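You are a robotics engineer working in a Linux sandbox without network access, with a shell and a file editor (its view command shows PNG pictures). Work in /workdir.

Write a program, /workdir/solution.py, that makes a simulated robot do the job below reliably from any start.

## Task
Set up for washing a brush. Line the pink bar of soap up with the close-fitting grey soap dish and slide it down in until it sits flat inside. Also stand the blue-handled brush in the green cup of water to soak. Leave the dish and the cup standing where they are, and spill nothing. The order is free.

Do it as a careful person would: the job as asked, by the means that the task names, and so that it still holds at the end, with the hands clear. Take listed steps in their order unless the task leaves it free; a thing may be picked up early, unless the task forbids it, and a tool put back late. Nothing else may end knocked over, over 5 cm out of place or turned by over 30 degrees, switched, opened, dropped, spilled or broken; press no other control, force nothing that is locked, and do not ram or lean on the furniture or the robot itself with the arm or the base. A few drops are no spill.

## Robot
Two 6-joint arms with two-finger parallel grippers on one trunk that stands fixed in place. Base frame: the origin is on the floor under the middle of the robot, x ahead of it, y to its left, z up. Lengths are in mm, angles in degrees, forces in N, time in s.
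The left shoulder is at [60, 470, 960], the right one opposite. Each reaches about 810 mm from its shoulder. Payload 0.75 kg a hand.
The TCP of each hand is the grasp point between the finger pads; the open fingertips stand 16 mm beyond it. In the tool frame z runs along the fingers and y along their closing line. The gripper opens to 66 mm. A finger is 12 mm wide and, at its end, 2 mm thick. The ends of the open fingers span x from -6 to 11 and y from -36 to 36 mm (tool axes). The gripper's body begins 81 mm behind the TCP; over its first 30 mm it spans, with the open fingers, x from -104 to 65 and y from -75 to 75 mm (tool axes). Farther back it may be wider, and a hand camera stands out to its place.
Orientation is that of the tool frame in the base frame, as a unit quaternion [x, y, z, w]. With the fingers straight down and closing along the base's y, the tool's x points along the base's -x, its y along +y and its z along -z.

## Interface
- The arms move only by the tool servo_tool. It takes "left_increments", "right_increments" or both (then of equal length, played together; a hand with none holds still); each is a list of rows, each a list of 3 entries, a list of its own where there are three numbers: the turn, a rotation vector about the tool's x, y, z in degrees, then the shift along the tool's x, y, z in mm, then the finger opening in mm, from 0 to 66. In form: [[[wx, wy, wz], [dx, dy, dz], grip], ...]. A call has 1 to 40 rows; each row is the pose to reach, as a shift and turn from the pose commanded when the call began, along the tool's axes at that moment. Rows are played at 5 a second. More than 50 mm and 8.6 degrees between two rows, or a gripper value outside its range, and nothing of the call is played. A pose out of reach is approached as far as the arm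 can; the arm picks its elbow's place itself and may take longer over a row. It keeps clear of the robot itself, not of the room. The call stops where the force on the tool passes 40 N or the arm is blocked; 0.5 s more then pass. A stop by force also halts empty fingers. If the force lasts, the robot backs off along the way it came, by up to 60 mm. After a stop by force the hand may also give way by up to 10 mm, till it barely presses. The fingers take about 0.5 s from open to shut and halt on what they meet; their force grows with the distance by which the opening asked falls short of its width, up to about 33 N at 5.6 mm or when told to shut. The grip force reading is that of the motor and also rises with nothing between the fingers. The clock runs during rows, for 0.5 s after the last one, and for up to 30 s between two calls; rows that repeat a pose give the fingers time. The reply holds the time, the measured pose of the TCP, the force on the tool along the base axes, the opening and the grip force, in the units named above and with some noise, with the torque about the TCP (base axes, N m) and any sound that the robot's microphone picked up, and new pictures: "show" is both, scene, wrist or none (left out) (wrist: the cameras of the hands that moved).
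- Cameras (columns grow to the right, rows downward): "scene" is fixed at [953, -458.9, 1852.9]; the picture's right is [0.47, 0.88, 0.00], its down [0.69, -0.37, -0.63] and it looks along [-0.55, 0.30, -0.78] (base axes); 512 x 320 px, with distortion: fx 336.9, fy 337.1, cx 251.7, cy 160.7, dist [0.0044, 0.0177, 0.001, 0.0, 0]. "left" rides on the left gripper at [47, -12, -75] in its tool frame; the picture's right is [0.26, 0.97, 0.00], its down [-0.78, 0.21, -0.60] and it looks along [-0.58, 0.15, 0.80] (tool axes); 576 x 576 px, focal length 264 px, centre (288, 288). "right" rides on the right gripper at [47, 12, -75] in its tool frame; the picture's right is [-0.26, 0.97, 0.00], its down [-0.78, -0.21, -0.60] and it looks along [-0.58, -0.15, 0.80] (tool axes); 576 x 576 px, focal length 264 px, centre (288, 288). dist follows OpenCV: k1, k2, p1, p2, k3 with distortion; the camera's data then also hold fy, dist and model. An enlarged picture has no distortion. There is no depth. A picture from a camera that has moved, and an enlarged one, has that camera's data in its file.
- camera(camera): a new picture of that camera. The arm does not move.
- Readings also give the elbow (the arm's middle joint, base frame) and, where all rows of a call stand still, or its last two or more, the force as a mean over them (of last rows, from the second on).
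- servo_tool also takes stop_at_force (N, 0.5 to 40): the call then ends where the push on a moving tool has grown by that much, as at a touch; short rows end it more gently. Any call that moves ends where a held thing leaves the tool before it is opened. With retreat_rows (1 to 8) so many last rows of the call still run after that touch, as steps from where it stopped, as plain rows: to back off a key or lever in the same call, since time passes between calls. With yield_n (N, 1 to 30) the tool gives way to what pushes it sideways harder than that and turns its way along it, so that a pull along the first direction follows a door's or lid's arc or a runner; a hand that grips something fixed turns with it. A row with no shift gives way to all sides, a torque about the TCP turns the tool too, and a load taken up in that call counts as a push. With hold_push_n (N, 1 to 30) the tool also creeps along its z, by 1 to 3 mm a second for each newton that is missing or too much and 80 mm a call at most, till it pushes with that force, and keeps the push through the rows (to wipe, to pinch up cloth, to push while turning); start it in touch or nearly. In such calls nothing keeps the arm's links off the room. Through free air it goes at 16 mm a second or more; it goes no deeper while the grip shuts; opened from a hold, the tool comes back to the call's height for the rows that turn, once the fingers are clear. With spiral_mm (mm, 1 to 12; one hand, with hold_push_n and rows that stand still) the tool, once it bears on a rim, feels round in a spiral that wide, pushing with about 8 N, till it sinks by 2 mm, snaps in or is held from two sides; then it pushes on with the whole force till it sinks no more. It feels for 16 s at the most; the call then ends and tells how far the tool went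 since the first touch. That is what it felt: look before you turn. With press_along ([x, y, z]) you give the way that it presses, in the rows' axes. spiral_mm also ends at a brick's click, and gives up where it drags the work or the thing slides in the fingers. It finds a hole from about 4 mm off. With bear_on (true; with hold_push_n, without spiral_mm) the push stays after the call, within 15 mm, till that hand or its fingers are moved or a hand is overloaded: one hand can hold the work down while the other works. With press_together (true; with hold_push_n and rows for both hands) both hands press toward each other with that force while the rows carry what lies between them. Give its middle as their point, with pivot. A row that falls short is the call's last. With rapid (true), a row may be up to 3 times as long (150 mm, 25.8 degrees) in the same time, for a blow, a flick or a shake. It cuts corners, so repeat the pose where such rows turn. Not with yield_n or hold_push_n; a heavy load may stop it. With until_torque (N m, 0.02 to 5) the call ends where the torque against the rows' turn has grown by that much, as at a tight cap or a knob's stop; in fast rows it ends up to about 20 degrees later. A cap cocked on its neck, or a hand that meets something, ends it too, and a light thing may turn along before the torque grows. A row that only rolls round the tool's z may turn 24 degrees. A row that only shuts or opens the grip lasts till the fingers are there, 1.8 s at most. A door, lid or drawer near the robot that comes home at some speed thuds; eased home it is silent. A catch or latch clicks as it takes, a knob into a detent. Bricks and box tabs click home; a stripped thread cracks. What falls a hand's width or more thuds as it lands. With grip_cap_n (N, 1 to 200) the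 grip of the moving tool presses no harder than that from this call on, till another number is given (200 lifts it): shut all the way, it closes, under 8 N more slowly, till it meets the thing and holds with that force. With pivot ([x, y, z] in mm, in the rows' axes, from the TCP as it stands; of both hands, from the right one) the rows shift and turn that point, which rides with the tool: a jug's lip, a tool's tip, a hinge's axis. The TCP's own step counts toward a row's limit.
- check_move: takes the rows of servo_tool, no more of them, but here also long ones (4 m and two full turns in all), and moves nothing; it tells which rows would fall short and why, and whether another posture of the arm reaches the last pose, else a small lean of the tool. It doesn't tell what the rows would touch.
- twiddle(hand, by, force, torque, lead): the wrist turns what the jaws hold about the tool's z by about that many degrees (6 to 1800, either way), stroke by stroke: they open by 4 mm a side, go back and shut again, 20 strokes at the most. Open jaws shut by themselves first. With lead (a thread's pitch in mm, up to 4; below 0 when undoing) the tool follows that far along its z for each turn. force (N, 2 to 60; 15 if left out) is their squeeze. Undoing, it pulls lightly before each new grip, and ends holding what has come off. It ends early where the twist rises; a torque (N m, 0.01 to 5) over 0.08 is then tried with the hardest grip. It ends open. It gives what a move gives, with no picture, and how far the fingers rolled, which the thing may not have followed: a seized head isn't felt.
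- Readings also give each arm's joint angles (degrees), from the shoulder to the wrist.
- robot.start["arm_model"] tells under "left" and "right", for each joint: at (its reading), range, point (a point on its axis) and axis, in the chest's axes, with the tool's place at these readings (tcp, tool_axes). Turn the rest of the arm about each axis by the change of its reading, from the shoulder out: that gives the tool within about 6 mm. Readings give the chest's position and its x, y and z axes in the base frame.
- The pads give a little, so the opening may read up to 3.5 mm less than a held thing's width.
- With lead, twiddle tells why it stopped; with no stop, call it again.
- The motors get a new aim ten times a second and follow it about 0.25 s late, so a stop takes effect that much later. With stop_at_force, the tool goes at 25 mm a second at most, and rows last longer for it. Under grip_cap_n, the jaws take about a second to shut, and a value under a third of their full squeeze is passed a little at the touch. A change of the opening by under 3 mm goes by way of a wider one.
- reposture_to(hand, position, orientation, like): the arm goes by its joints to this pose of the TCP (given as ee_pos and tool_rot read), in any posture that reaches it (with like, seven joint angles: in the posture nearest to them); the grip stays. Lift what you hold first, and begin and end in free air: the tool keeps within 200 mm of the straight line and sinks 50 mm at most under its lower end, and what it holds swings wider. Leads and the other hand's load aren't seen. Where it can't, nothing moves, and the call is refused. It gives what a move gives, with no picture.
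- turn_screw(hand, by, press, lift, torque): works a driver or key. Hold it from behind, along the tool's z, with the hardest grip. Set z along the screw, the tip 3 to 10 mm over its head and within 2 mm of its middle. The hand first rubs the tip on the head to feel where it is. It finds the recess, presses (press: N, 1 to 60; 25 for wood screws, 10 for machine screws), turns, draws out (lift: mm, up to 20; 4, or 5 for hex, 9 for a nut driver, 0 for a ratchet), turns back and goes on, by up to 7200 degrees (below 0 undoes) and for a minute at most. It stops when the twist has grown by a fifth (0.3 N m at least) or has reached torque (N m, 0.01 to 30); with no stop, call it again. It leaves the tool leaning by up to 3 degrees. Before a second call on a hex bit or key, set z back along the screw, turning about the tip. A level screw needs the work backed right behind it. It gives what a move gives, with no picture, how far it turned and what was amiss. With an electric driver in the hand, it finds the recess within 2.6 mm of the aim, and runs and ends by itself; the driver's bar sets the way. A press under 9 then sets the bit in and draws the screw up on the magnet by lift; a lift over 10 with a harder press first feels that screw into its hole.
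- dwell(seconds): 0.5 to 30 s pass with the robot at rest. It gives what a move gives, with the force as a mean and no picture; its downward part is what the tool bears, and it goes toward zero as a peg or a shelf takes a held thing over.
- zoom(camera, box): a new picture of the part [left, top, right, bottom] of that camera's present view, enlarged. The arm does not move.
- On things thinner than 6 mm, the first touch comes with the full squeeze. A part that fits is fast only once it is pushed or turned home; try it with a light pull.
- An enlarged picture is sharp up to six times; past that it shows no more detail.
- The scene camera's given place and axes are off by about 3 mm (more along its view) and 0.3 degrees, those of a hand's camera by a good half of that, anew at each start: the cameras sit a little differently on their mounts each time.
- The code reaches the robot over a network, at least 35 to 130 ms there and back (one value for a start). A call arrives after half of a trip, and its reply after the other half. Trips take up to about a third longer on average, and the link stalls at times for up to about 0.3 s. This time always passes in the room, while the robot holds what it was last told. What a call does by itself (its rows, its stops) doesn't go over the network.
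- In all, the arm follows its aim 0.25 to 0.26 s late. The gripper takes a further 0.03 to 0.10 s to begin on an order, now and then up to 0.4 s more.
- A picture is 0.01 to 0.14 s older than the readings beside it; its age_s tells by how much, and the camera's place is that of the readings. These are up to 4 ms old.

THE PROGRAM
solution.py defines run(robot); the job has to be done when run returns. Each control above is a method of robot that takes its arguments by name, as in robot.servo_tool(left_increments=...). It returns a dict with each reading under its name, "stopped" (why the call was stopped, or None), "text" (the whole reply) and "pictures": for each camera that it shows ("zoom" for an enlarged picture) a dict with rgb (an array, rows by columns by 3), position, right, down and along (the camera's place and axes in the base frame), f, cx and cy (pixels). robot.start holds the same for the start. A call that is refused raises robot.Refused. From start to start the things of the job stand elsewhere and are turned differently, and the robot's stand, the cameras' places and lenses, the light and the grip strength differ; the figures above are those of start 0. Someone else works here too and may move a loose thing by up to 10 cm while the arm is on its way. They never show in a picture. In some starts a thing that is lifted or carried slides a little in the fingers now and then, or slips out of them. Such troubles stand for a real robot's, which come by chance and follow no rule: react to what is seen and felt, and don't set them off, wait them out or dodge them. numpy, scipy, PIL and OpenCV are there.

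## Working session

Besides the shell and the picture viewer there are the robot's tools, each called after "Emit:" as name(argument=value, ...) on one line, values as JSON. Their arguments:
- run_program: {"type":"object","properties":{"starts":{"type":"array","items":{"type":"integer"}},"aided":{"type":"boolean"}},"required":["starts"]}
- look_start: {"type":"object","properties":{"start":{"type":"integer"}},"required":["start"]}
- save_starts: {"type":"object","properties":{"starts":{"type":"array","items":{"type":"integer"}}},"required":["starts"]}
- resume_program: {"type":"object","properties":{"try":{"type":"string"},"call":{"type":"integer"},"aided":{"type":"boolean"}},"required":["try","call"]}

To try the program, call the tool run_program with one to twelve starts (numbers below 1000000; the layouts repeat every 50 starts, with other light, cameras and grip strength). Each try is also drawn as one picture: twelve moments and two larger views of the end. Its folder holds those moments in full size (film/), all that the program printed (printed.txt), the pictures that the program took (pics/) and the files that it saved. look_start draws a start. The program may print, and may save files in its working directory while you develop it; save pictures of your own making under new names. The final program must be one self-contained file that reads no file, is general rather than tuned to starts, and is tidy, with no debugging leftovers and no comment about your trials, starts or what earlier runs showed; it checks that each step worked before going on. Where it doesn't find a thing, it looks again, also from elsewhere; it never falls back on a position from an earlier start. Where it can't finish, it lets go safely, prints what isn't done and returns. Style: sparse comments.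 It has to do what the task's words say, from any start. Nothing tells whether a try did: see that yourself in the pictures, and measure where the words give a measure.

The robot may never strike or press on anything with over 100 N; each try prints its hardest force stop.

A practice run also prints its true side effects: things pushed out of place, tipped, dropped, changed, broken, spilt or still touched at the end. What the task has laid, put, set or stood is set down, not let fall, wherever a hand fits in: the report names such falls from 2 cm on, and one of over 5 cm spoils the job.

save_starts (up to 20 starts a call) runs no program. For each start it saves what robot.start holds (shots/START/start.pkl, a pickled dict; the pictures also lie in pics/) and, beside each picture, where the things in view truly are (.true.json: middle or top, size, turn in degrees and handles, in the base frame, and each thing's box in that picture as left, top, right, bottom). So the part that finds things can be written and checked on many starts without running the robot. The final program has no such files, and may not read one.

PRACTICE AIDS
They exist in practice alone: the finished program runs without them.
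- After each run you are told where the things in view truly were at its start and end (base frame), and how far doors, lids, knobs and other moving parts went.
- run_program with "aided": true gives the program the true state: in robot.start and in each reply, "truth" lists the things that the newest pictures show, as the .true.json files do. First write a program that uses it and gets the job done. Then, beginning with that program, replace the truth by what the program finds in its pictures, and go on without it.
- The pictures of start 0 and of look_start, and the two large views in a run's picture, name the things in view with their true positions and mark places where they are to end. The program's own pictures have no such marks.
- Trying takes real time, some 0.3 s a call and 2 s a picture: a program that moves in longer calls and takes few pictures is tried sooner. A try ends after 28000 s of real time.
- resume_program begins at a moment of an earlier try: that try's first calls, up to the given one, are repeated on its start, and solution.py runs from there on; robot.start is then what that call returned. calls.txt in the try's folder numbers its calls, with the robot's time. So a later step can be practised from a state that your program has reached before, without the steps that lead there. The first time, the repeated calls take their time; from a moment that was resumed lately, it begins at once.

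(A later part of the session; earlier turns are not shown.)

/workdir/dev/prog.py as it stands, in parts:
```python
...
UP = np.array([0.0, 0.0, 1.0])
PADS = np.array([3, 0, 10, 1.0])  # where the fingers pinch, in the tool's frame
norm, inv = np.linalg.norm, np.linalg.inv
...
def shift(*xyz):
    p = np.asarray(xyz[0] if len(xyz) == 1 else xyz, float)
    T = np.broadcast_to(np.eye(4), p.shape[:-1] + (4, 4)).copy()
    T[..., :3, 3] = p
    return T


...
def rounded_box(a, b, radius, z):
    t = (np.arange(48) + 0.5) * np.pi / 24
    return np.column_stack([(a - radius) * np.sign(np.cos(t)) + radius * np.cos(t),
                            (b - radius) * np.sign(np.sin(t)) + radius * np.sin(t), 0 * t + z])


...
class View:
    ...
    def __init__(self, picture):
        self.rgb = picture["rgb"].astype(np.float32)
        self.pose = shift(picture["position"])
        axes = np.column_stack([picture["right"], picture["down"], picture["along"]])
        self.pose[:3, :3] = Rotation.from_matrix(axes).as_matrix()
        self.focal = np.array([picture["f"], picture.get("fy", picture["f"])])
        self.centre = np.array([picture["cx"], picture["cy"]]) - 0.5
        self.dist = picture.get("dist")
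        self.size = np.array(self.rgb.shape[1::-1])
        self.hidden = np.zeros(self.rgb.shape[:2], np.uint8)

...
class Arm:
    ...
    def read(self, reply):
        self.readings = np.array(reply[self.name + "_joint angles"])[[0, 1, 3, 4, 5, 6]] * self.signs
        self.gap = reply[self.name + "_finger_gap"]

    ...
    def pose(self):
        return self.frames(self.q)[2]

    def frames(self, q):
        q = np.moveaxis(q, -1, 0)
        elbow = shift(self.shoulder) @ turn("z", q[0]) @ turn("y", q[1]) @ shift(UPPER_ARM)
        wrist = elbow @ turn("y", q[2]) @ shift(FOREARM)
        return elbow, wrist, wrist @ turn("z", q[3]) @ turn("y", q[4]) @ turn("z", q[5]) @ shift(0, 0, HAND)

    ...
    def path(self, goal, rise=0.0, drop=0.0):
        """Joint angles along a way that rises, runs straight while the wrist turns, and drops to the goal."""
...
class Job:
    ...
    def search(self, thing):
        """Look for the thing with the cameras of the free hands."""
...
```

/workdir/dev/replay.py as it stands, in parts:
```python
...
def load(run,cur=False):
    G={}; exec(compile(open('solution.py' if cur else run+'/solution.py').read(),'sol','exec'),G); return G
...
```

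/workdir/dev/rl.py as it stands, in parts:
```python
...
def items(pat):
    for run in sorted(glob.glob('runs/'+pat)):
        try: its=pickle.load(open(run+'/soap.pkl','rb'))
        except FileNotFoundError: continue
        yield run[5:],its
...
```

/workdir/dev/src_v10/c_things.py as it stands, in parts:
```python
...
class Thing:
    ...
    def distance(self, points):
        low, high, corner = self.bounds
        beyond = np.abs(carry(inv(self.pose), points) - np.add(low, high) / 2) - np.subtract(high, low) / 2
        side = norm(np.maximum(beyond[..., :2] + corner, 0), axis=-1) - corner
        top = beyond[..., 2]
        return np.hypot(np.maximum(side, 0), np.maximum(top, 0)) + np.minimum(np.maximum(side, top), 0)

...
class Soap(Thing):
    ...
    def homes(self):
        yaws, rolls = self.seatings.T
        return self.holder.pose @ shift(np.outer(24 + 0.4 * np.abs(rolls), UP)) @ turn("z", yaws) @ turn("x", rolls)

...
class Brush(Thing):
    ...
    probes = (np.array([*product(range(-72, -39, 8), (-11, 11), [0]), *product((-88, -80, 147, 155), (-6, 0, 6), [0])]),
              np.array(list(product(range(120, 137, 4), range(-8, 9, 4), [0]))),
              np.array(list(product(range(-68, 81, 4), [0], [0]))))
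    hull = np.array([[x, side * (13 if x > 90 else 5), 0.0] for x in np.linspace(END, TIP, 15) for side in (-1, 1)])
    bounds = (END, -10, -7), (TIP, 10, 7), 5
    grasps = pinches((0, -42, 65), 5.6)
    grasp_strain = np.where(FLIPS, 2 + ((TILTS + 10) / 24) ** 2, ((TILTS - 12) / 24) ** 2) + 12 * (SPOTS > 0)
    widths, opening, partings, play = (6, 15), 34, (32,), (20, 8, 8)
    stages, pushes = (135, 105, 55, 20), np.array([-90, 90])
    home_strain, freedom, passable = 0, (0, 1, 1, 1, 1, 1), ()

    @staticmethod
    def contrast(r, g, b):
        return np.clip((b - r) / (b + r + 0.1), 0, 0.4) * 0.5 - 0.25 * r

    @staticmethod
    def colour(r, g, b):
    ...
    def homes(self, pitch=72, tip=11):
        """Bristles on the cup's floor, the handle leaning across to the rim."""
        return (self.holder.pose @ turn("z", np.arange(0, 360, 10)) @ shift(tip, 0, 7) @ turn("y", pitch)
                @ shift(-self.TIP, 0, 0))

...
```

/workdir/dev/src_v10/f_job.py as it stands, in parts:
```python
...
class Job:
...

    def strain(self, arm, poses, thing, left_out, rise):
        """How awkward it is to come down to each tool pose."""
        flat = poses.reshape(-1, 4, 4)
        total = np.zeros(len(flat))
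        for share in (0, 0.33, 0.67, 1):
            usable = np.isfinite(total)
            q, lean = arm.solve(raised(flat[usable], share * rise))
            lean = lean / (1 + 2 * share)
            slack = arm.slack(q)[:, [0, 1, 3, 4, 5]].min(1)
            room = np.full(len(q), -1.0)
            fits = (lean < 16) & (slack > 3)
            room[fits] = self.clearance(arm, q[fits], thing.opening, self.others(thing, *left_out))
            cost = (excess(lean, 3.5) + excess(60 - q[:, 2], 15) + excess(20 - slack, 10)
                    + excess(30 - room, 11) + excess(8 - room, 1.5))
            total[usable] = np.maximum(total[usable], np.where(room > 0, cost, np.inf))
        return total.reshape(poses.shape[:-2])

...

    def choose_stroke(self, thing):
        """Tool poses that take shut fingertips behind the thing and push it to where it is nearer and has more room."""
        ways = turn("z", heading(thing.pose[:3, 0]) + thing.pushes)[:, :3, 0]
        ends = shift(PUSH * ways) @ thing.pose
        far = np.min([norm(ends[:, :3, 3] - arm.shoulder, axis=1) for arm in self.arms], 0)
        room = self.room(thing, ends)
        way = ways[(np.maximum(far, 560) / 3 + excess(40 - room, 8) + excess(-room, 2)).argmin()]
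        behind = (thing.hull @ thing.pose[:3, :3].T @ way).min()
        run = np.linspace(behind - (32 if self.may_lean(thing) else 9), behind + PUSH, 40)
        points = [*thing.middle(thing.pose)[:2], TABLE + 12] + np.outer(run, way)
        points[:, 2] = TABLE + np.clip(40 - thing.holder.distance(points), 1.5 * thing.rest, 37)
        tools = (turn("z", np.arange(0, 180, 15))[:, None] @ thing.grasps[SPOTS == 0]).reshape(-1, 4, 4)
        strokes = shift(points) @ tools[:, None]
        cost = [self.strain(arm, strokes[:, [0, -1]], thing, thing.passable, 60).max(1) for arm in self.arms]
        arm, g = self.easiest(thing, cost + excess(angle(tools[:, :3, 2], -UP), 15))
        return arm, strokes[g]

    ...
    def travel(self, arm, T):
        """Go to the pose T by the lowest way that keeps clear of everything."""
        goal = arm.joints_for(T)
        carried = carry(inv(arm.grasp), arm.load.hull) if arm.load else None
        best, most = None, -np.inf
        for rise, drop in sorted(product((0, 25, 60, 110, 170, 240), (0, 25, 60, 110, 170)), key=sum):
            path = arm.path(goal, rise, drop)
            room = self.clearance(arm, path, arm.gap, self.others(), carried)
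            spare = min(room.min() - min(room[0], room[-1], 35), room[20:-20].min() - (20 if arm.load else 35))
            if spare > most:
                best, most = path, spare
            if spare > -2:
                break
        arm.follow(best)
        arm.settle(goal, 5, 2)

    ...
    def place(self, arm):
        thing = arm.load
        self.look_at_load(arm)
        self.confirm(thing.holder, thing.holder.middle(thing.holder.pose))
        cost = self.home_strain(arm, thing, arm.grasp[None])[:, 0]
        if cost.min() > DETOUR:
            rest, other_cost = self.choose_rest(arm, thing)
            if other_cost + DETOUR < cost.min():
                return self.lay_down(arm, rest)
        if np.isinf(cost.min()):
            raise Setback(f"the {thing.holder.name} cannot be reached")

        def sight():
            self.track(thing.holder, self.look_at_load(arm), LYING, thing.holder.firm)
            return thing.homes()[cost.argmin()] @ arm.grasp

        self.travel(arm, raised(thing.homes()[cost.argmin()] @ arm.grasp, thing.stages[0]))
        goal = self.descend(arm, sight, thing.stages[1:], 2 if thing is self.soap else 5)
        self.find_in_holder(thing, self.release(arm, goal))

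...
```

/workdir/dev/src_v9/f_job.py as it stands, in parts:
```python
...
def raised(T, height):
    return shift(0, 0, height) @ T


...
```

```bash
cd /workdir && cat dev/ends.py && python dev/ends.py 054
```

```text
import sys,glob,cv2,numpy as np
tiles=[]
for d in sorted(glob.glob('runs/'+sys.argv[1]+'_*')):
    z=sorted(glob.glob(d+'/pics/*_zoom.png'))[-2:]; row=[]
    for f in z:
        im=cv2.imread(f); h,w=im.shape[:2]; s=int(h*0.3) if f==z[0] else int(h*0.5)
        row.append(cv2.resize(im[h//2-s:h//2+s,w//2-s:w//2+s],(220,220),interpolation=cv2.INTER_AREA))
    t=np.hstack(row); cv2.putText(t,d.split('start')[1],(4,18),0,0.6,(0,0,255),2); tiles.append(t)
while len(tiles)%3: tiles.append(0*tiles[0])
cv2.imwrite('v.png',np.vstack([np.hstack(tiles[i:i+3]) for i in range(0,len(tiles),3)]))
```

View /workdir/v.png

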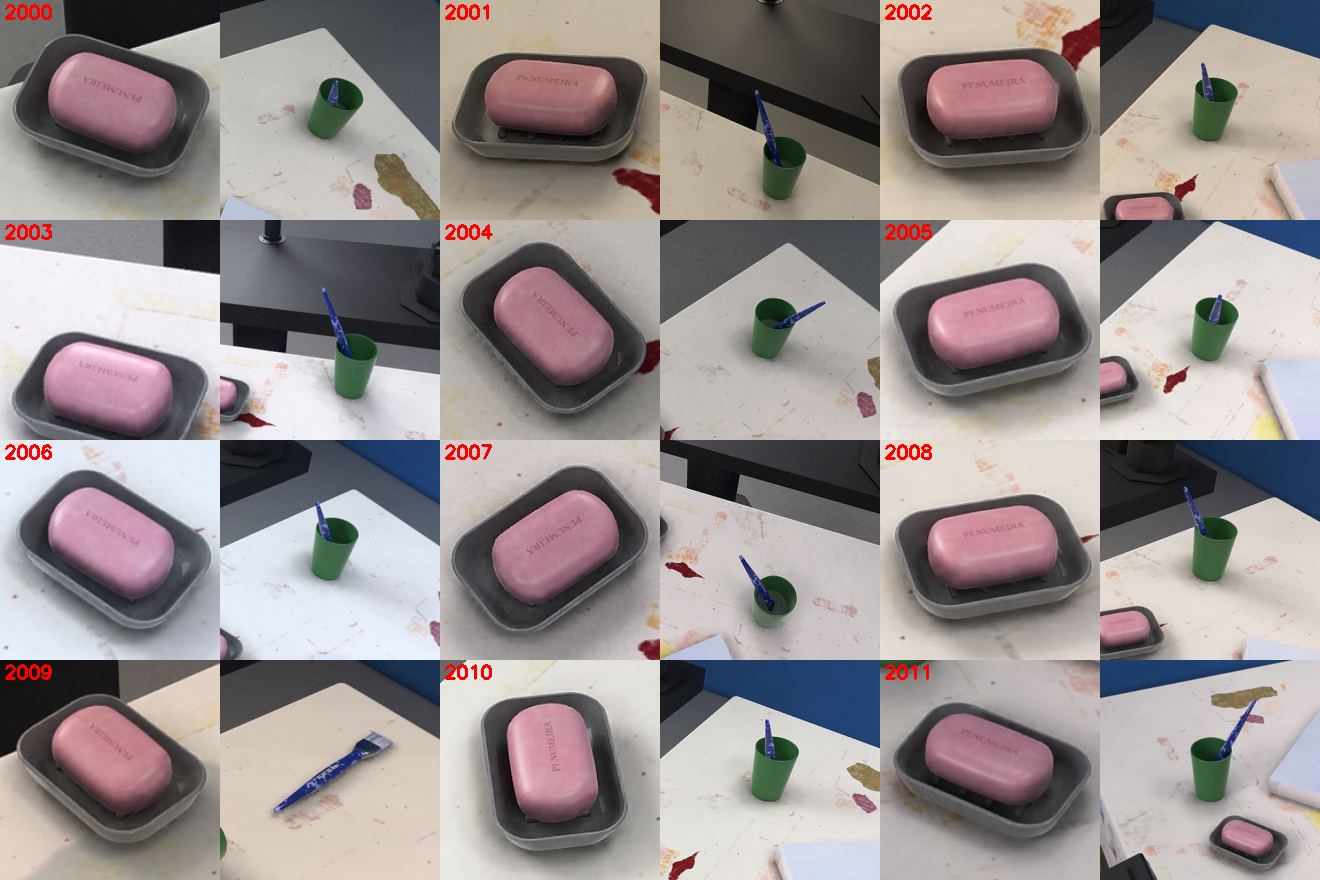

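```bash
cd /workdir && cat runs/054_start2009/calls.txt | awk '{printf "%s:%s:%s  ", $1,$2,substr($4,1,4)} END{print ""}' | cut -c1-4200; ls runs/054_start2009/pics | tr '\n' ' ' | sed 's/[0-9]*_[a-z]*.json //g' | cut -c1-2500
```

```text
1:1.8:repo  2:1.9:zoom  3:2.0:zoom  4:2.1:zoom  5:2.2:zoom  6:2.3:zoom  7:2.9:came  8:3.6:came  9:4.8:zoom  10:5.3:zoom  11:5.5:zoom  12:6.2:zoom  13:6.4:zoom  14:6.6:zoom  15:10.4:serv  16:13.8:serv  17:13.9:came  18:14.7:zoom  19:17.0:serv  20:17.1:came  21:17.7:zoom  22:21.6:serv  23:25.2:serv  24:26.0:repo  25:26.1:zoom  26:26.2:zoom  27:26.8:zoom  28:26.9:zoom  29:27.2:zoom  30:27.5:zoom  31:27.6:zoom  32:31.4:serv  33:34.8:serv  34:34.9:came  35:35.7:zoom  36:37.3:serv  37:37.3:came  38:38.2:zoom  39:40.5:serv  40:40.6:came  41:41.2:zoom  42:43.7:serv  43:45.1:serv  44:45.2:came  45:47.4:serv  46:49.8:serv  47:49.9:came  48:50.5:zoom  49:50.6:zoom  50:53.7:serv  51:53.8:came  52:54.4:zoom  53:56.8:serv  54:56.8:came  55:57.4:zoom  56:59.5:serv  57:59.6:came  58:60.1:zoom  59:62.2:serv  60:62.3:came  61:62.6:zoom  62:64.9:serv  63:66.4:serv  64:68.2:serv  65:71.0:serv  66:71.1:came  67:71.7:zoom  68:75.8:serv  69:79.7:serv  70:80.5:repo  71:82.7:serv  72:82.8:zoom  73:83.0:zoom  74:83.2:zoom  75:83.3:zoom  76:83.5:zoom  77:85.6:serv  78:89.7:serv  79:93.7:serv  80:95.3:serv  81:95.4:came  82:96.2:zoom  83:99.3:serv  84:100.9:serv  85:101.0:came  86:101.7:zoom  87:103.4:serv  88:105.0:serv  89:106.6:serv  90:106.7:came  91:107.4:zoom  92:110.1:serv  93:110.2:came  94:110.8:zoom  95:113.1:serv  96:115.5:serv  97:115.6:came  98:116.3:zoom  99:116.4:zoom  100:122.8:serv  101:127.6:serv  102:132.4:serv  103:132.5:came  104:133.2:zoom  105:135.2:serv  106:136.7:serv  107:138.1:serv  108:138.2:came  109:138.8:zoom  110:141.5:serv  111:143.3:serv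  112:146.1:serv  113:146.2:came  114:152.1:serv  115:153.0:repo  116:154.8:serv  117:154.8:zoom  118:155.0:zoom  119:155.3:zoom  120:155.5:zoom  121:155.6:zoom  122:157.8:serv  123:163.0:serv  124:163.1:came  125:163.8:zoom  126:165.6:serv  127:165.7:came  128:166.5:zoom  129:168.9:serv  130:169.0:came  131:171.6:serv  132:171.7:came  133:173.8:serv  134:176.3:serv  135:176.4:came  136:177.0:zoom  137:177.1:zoom  138:181.5:serv  139:181.6:came  140:182.3:zoom  141:182.7:zoom  142:182.8:zoom  143:183.0:zoom  144:183.1:zoom  145:183.2:zoom  146:183.3:zoom  147:183.4:zoom  148:184.1:zoom  149:184.2:zoom  150:187.1:serv  151:187.2:came  152:191.5:serv  153:191.6:came  154:194.4:repo  155:199.4:serv  156:199.5:came  157:200.2:zoom  158:202.1:serv  159:202.2:came  160:202.9:zoom  161:205.0:serv  162:206.8:serv  163:209.6:serv  164:209.7:came  165:215.5:serv  166:216.4:repo  167:218.2:serv  168:218.2:zoom  169:218.3:zoom  170:218.4:zoom  171:218.6:zoom  172:218.7:zoom  173:219.3:zoom  174:219.5:zoom  175:222.3:serv  176:222.4:came  177:226.3:serv  178:226.4:came  179:229.1:repo  180:231.9:serv  181:232.0:came  182:236.3:serv  183:236.4:came  184:239.1:repo  185:239.1:zoom  186:239.5:zoom  187:239.6:zoom  188:239.8:zoom  189:239.9:zoom  190:240.0:zoom  191:240.1:zoom  192:240.2:zoom  193:240.8:zoom  194:241.0:zoom  195:243.8:serv  196:243.9:came  197:248.0:serv  198:248.1:came  199:250.8:repo  200:253.6:serv  201:253.7:came  202:258.1:serv  203:258.2:came  204:260.9:repo  205:261.0:zoom  206:261.3:zoom  207:261.4:zoom  208:261.6:zoom  209:261.7:zoom  210:261.8:zoom  211:261.9:zoom  212:262.0:zoom  213:262.7:zoom  214:262.9:zoom  215:265.7:serv  216:265.8:came  217:269.9:serv  218:270.0:came  219:272.8:repo  220:275.7:serv  221:275.8:came  222:279.7:serv  223:279.8:came  224:282.5:repo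  225:282.6:zoom  226:282.9:zoom  227:283.1:zoom  228:283.2:zoom  229:283.3:zoom  230:283.4:zoom  231:283.5:zoom  232:283.6:zoom  233:284.3:zoom  234:284.4:zoom  235:287.3:serv  236:287.4:came  237:291.5:serv  238:291.6:came  239:294.1:repo  240:296.9:serv  241:297.0:came  242:301.1:serv  243:301.1:came  244:303.9:repo  245:304.0:zoom  246:304.2:zoom  247:304.4:zoom  
000_left.png 000_right.png 000_scene.png 002_zoom.png 003_zoom.png 004_zoom.png 005_zoom.png 006_zoom.png 007_left.png 008_right.png 009_zoom.png 010_zoom.png 012_zoom.png 013_zoom.png 014_zoom.png 015_zoom.png 019_right.png 020_zoom.png 023_right.png 024_zoom.png 029_zoom.png 030_zoom.png 031_zoom.png 032_zoom.png 033_zoom.png 034_zoom.png 035_zoom.png 039_right.png 040_zoom.png 043_right.png 044_zoom.png 046_right.png 047_zoom.png 051_right.png 055_right.png 056_zoom.png 057_zoom.png 059_right.png 060_zoom.png 063_right.png 064_zoom.png 066_right.png 067_zoom.png 070_right.png 071_zoom.png 077_right.png 078_zoom.png 085_zoom.png 086_zoom.png 087_zoom.png 088_zoom.png 089_zoom.png 096_left.png 097_zoom.png 101_left.png 102_zoom.png 107_left.png 108_zoom.png 110_left.png 111_zoom.png 115_left.png 116_zoom.png 117_zoom.png 123_left.png 124_zoom.png 128_left.png 129_zoom.png 134_left.png 139_zoom.png 140_zoom.png 141_zoom.png 142_zoom.png 143_zoom.png 147_left.png 148_zoom.png 150_left.png 151_zoom.png 153_left.png 156_left.png 159_left.png 160_zoom.png 161_zoom.png 164_left.png 165_zoom.png 166_zoom.png 167_zoom.png 168_zoom.png 169_zoom.png 170_zoom.png 171_zoom.png 172_zoom.png 173_zoom.png 174_zoom.png 176_right.png 179_right.png 182_left.png 183_zoom.png 186_left.png 187_zoom.png 191_left.png 196_zoom.png 197_zoom.png 198_zoom.png 199_zoom.png 200_zoom.png 201_zoom.png 202_zoom.png 204_left.png 206_left.png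 210_right.png 212_right.png 214_zoom.png 215_zoom.png 216_zoom.png 217_zoom.png 218_zoom.png 219_zoom.png 220_zoom.png 221_zoom.png 222_zoom.png 223_zoom.png 226_left.png 228_left.png 231_right.png 234_right.png 236_zoom.png 237_zoom.png 238_zoom.png 239_zoom.png 240_zoom.png 241_zoom.png 242_zoom.png 243_zoom.png 244_zoom.png 245_zoom.png 247_left.png 249_left.png 253_right.png 255_right.png 257_zoom.png 258_zoom.png 259_zoom.png 260_zoom.png 261_zoom.png 262_zoom.png 263_zoom.png 264_zoom.png 265_zoom.png 266_zoom.png 269_left.png 271_left.png 274_right.png 276_right.png 279_zoom.png 280_zoom.png 281_zoom.png 
```

View /workdir/runs/054_start2009/film.png

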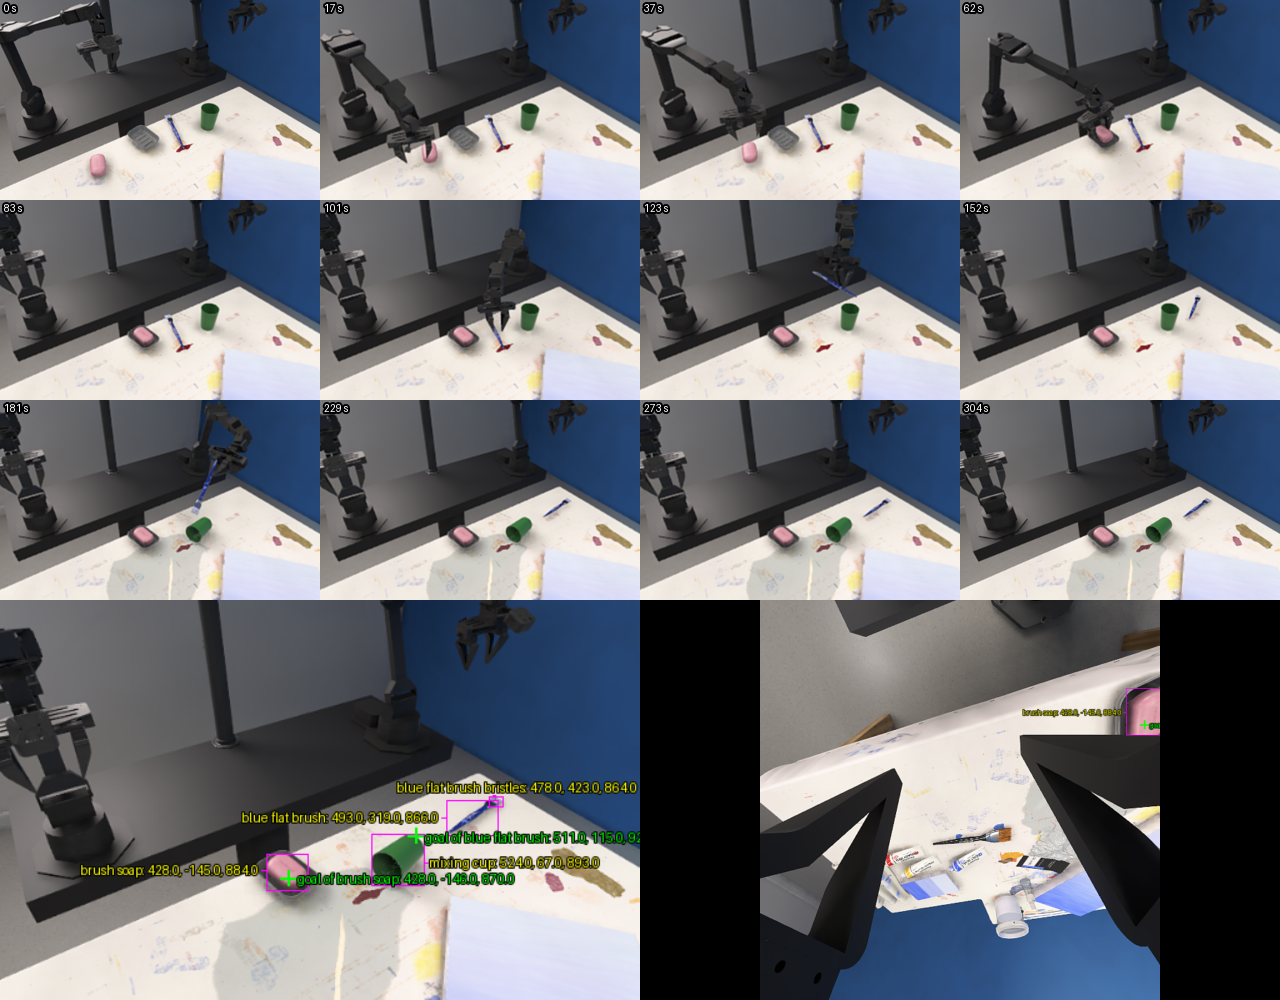

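```bash
cd /workdir && python - <<'E'
import cv2,numpy as np,json
d='runs/054_start2009/pics/'
fs=['156_left','159_left','160_zoom','161_zoom','164_left','165_zoom']
ims=[]
for f in fs:
    im=cv2.imread(d+f+'.png'); im=cv2.resize(im,(560,int(560*im.shape[0]/im.shape[1]))); im=cv2.copyMakeBorder(im,0,560-im.shape[0],0,0,0); cv2.putText(im,f,(5,20),0,0.7,(0,0,255),2); ims.append(im)
    j=json.load(open(d+f+'.json')); print(f,{k:np.round(v,2).tolist() for k,v in j.items() if k in('position','along')})
cv2.imwrite('v.png',np.vstack([np.hstack(ims[:3]),np.hstack(ims[3:])]))
E
ls runs/054_start2009 runs/054_start2009/film
```

```text
156_left {'position': [537.7, 261.1, 944.8], 'along': [-0.55, 0.47, -0.69]}
159_left {'position': [537.8, 262.0, 989.8], 'along': [-0.54, 0.47, -0.7]}
160_zoom {'position': [1012.2, -455.1, 1553.8], 'along': [-0.68, 0.43, -0.6]}
161_zoom {'position': [1012.2, -455.1, 1553.8], 'along': [-0.68, 0.43, -0.6]}
164_left {'position': [522.6, 162.0, 1217.4], 'along': [-0.12, -0.5, -0.86]}
165_zoom {'position': [1012.2, -455.1, 1553.8], 'along': [-0.68, 0.43, -0.6]}
runs/054_start2009:
calls.txt
film
film.png
pics
printed.txt
solution.py

runs/054_start2009/film:
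00_0s.png
01_17s.png
02_37s.png
03_62s.png
04_83s.png
05_101s.png
06_123s.png
07_152s.png
08_181s.png
09_229s.png
10_273s.png
11_304s.png
```

View /workdir/v.png

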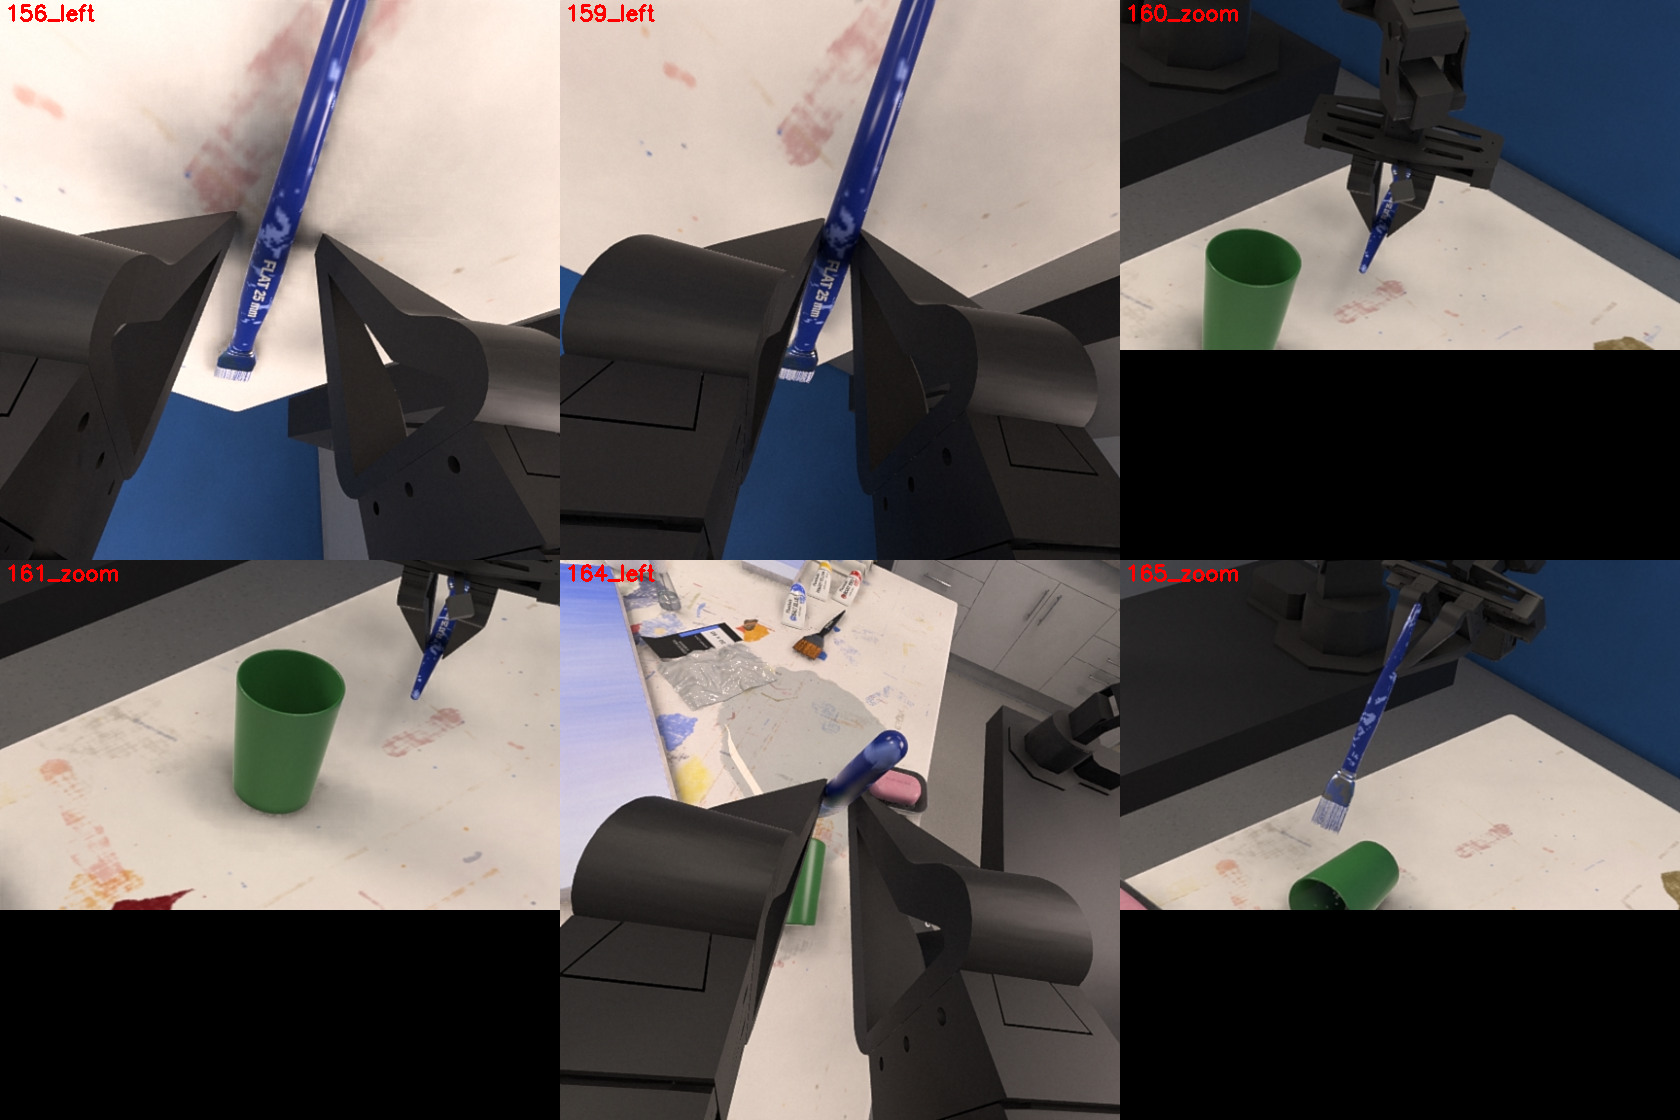

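```bash
cd /workdir && cat > dev/slips.py <<'E'
import glob,re,pickle,numpy as np
np.set_printoptions(precision=0,suppress=True)
for f in sorted(glob.glob('runs/0[2-5]*/dev.txt')):
    L=open(f).read().splitlines(); held=None
    for i,l in enumerate(L):
        m=re.search(r'#(\d+) PICKED (\w+)',l)
        if m: held=(int(m[1]),m[2])
        m=re.search(r'STOPPED (\d+) stopped in row (\d+) \((\w+) hand\): the held',l)
        if m and held and held[1]=='brush':
            n=int(m[1]); log=pickle.load(open(f.replace('dev.txt','log.pkl'),'rb')); r=log[n][2]
            nxt=next((re.search(r'at \[([^\]]*)\]',x)[1].split() for x in L[i:] if 'GRASP brush' in x),None)
            p=np.array(r[m[3]+'_ee_pos']); rows=len(log[n][1][m[3]+'_increments'])
            e=None if nxt is None else np.array(nxt,float)
            print(f.split('/')[1],'call +',n-held[0],'row',m[2],'/',rows,'hand',p,'lands',e,'dist',None if e is None else round(np.linalg.norm((e-p)[:2])))
E
python dev/slips.py
```

```text
022_start37 call + 4 row 10 / 23 hand [ 472.  191. 1066.] lands [414.  96. 866.] dist 111
022_start37 call + 4 row 9 / 14 hand [ 450.  180. 1053.] lands [409. 116. 866.] dist 76
022_start41 call + 4 row 8 / 16 hand [371. 203. 971.] lands [354. 181. 866.] dist 29
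028_start48 call + 4 row 8 / 13 hand [ 583.   89. 1046.] lands [590.  56. 866.] dist 34
040_start529 call + 4 row 10 / 23 hand [ 445.  138. 1023.] lands [402.  21. 866.] dist 125
041_start511 call + 47 row 9 / 9 hand [ 583. -356.  924.] lands None dist None
041_start511 call + 70 row 7 / 7 hand [ 585. -354.  930.] lands None dist None
043_start1017 call + 4 row 11 / 20 hand [ 476.  201. 1072.] lands [470. 102. 866.] dist 100
043_start1021 call + 4 row 10 / 24 hand [ 516.  160. 1021.] lands [505. 199. 866.] dist 41
044_start1027 call + 4 row 13 / 24 hand [ 459.  135. 1070.] lands [415. -43. 866.] dist 183
044_start1034 call + 4 row 8 / 18 hand [432. 220. 975.] lands [414. 241. 866.] dist 28
044_start1036 call + 4 row 23 / 23 hand [ 466.  220. 1066.] lands None dist None
045_start1045 call + 4 row 14 / 20 hand [ 436.  195. 1011.] lands [389. 204. 866.] dist 49
045_start1047 call + 4 row 11 / 19 hand [ 438.  241. 1011.] lands [417. 281. 866.] dist 45
050_start1133 call + 3 row 8 / 24 hand [ 518.  243. 1026.] lands [524. 253. 866.] dist 12
```

```bash
cd /workdir && python - <<'E'
p='src/f_job.py'; s=open(p).read()
s=s.replace('''    def strain(self, arm, poses, thing, left_out, rise):''','''    def swing_room(self, arm, q):
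        """How near the brush could come to the cup if it slid and swung down in the fingers."""
        if arm.load is not self.brush or self.cup.pose is None:
            return np.inf
        tool = arm.frames(q)[2]
        ways = np.linspace((tool @ inv(arm.grasp))[:, :3, 0], -UP, 5)
        ways /= norm(ways, axis=-1, keepdims=True)
        return self.cup.distance((tool @ PADS)[:, :3] + np.multiply.outer(np.linspace(0, 195, 9), ways)).min()

    def strain(self, arm, poses, thing, left_out, rise):''')
s=s.replace('''    def choose_stroke(self, thing):''','''    def beside_cup(self, arm, T):
        """The pose T, shifted toward the hand till a dangling brush would miss the cup."""
        ring = rounded_box(130, 130, 130, 0) + [*(self.cup.pose - T)[:2, 3], 0]
        poses = shift(ring) @ T
        cost = self.strain(arm, poses, self.brush, [], 0) + norm(poses[:, :3, 3] - arm.pose[:3, 3], axis=1) / 5
        return poses[cost.argmin()] if np.isfinite(cost.min()) else T

    def choose_stroke(self, thing):''')
s=s.replace('''room[20:-20].min() - (20 if arm.load else 35))
''','''room[20:-20].min() - (20 if arm.load else 35),
                        self.swing_room(arm, path[20:-20]) - 10)
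''')
s=s.replace('''        self.travel(arm, raised(thing.homes()[cost.argmin()] @ arm.grasp, thing.stages[0]))
''','''        above = raised(thing.homes()[cost.argmin()] @ arm.grasp, thing.stages[0])
        if thing is self.brush:
            self.travel(arm, self.beside_cup(arm, above))
        self.travel(arm, above)
''')
open(p,'w').write(s)
p='src/c_things.py'; s=open(p).read()
s=s.replace("(135, 105, 55, 20)","(180, 105, 55, 20)")
open(p,'w').write(s)
E
./build.sh final; cat dev/mc2.py; ls shots | head -70 | tr '\n' ' '
```

```text
import sys,pickle,time; sys.path.insert(0,'dev'); sys.path.insert(0,'.')
from prog import *
from lay import layout
np.set_printoptions(precision=0,suppress=True,linewidth=200,floatmode='fixed')
class R: pass
rng=np.random.default_rng(0); res={'soap':[],'brush':[]}
r=R(); r.start=pickle.load(open(f'shots/0/start.pkl','rb')); J=Job(r)
for i in range(50):
    L=layout(i)
    for th in J.things:
        p,y=L[th.name]; th.pose=shift(p[0],p[1],TABLE+th.rest)@turn('z',y)@shift(-20*(th.name=='brush'),0,0)
    for th in (J.soap,J.brush):
        P=th.pose.copy(); n=0
        while n<20:
            a,d=rng.uniform(0,6.283),rng.uniform(50,100)
            th.pose=shift(d*np.cos(a),d*np.sin(a),0)@P@shift(20*(th.name=='brush'),0,0)@turn('z',rng.uniform(-25,25))@shift(-20*(th.name=='brush'),0,0)
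            if min(o.distance(carry(th.pose,th.hull)).min() for o in J.others(th))<15: continue
            n+=1
            c=min((J.strain(arm,th.pose@th.grasps,th,[],70)+th.grasp_strain).min() for arm in J.arms)
            res[th.name].append(c)
            if np.isinf(c):
                t0=time.time()
                try:
                    arm,st=J.choose_stroke(th); way=(st[-1]-st[0])[:3,3]; way/=norm(way); Q=th.pose; th.pose=shift(PUSH*way*[1,1,0])@Q
                    c2=min((J.strain(a,th.pose@th.grasps,th,[],70)+th.grasp_strain).min() for a in J.arms); th.pose=Q
                    msg=f'{arm.name} tilt {angle(st[0,:3,2],-UP):.0f} lean {arm.solve(st[0])[1]:.0f} way {heading(way):.0f} then {c2:.1f}'
                except Setback as e: msg=str(e)
                print(i,th.name,th.pose[:2,3],round(heading(th.pose[:3,0])),'reach',round(np.hypot(th.pose[0,3]-60,abs(th.pose[1,3])-470)),msg,round(time.time()-t0,1))
        th.pose=P
for k,v in res.items(): v=np.array(v); print(k,len(v),'inf',np.isinf(v).sum(),'>40',(v>40).sum(),'>20',(v>20).sum(),'>10',(v>10).sum())
0 1 10 11 12 13 14 15 16 17 18 19 2 20 21 22 23 24 25 26 27 28 29 3 30 31 32 33 34 35 36 37 38 39 4 40 41 42 43 44 45 46 47 48 49 5 511 6 7 8 9 
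```

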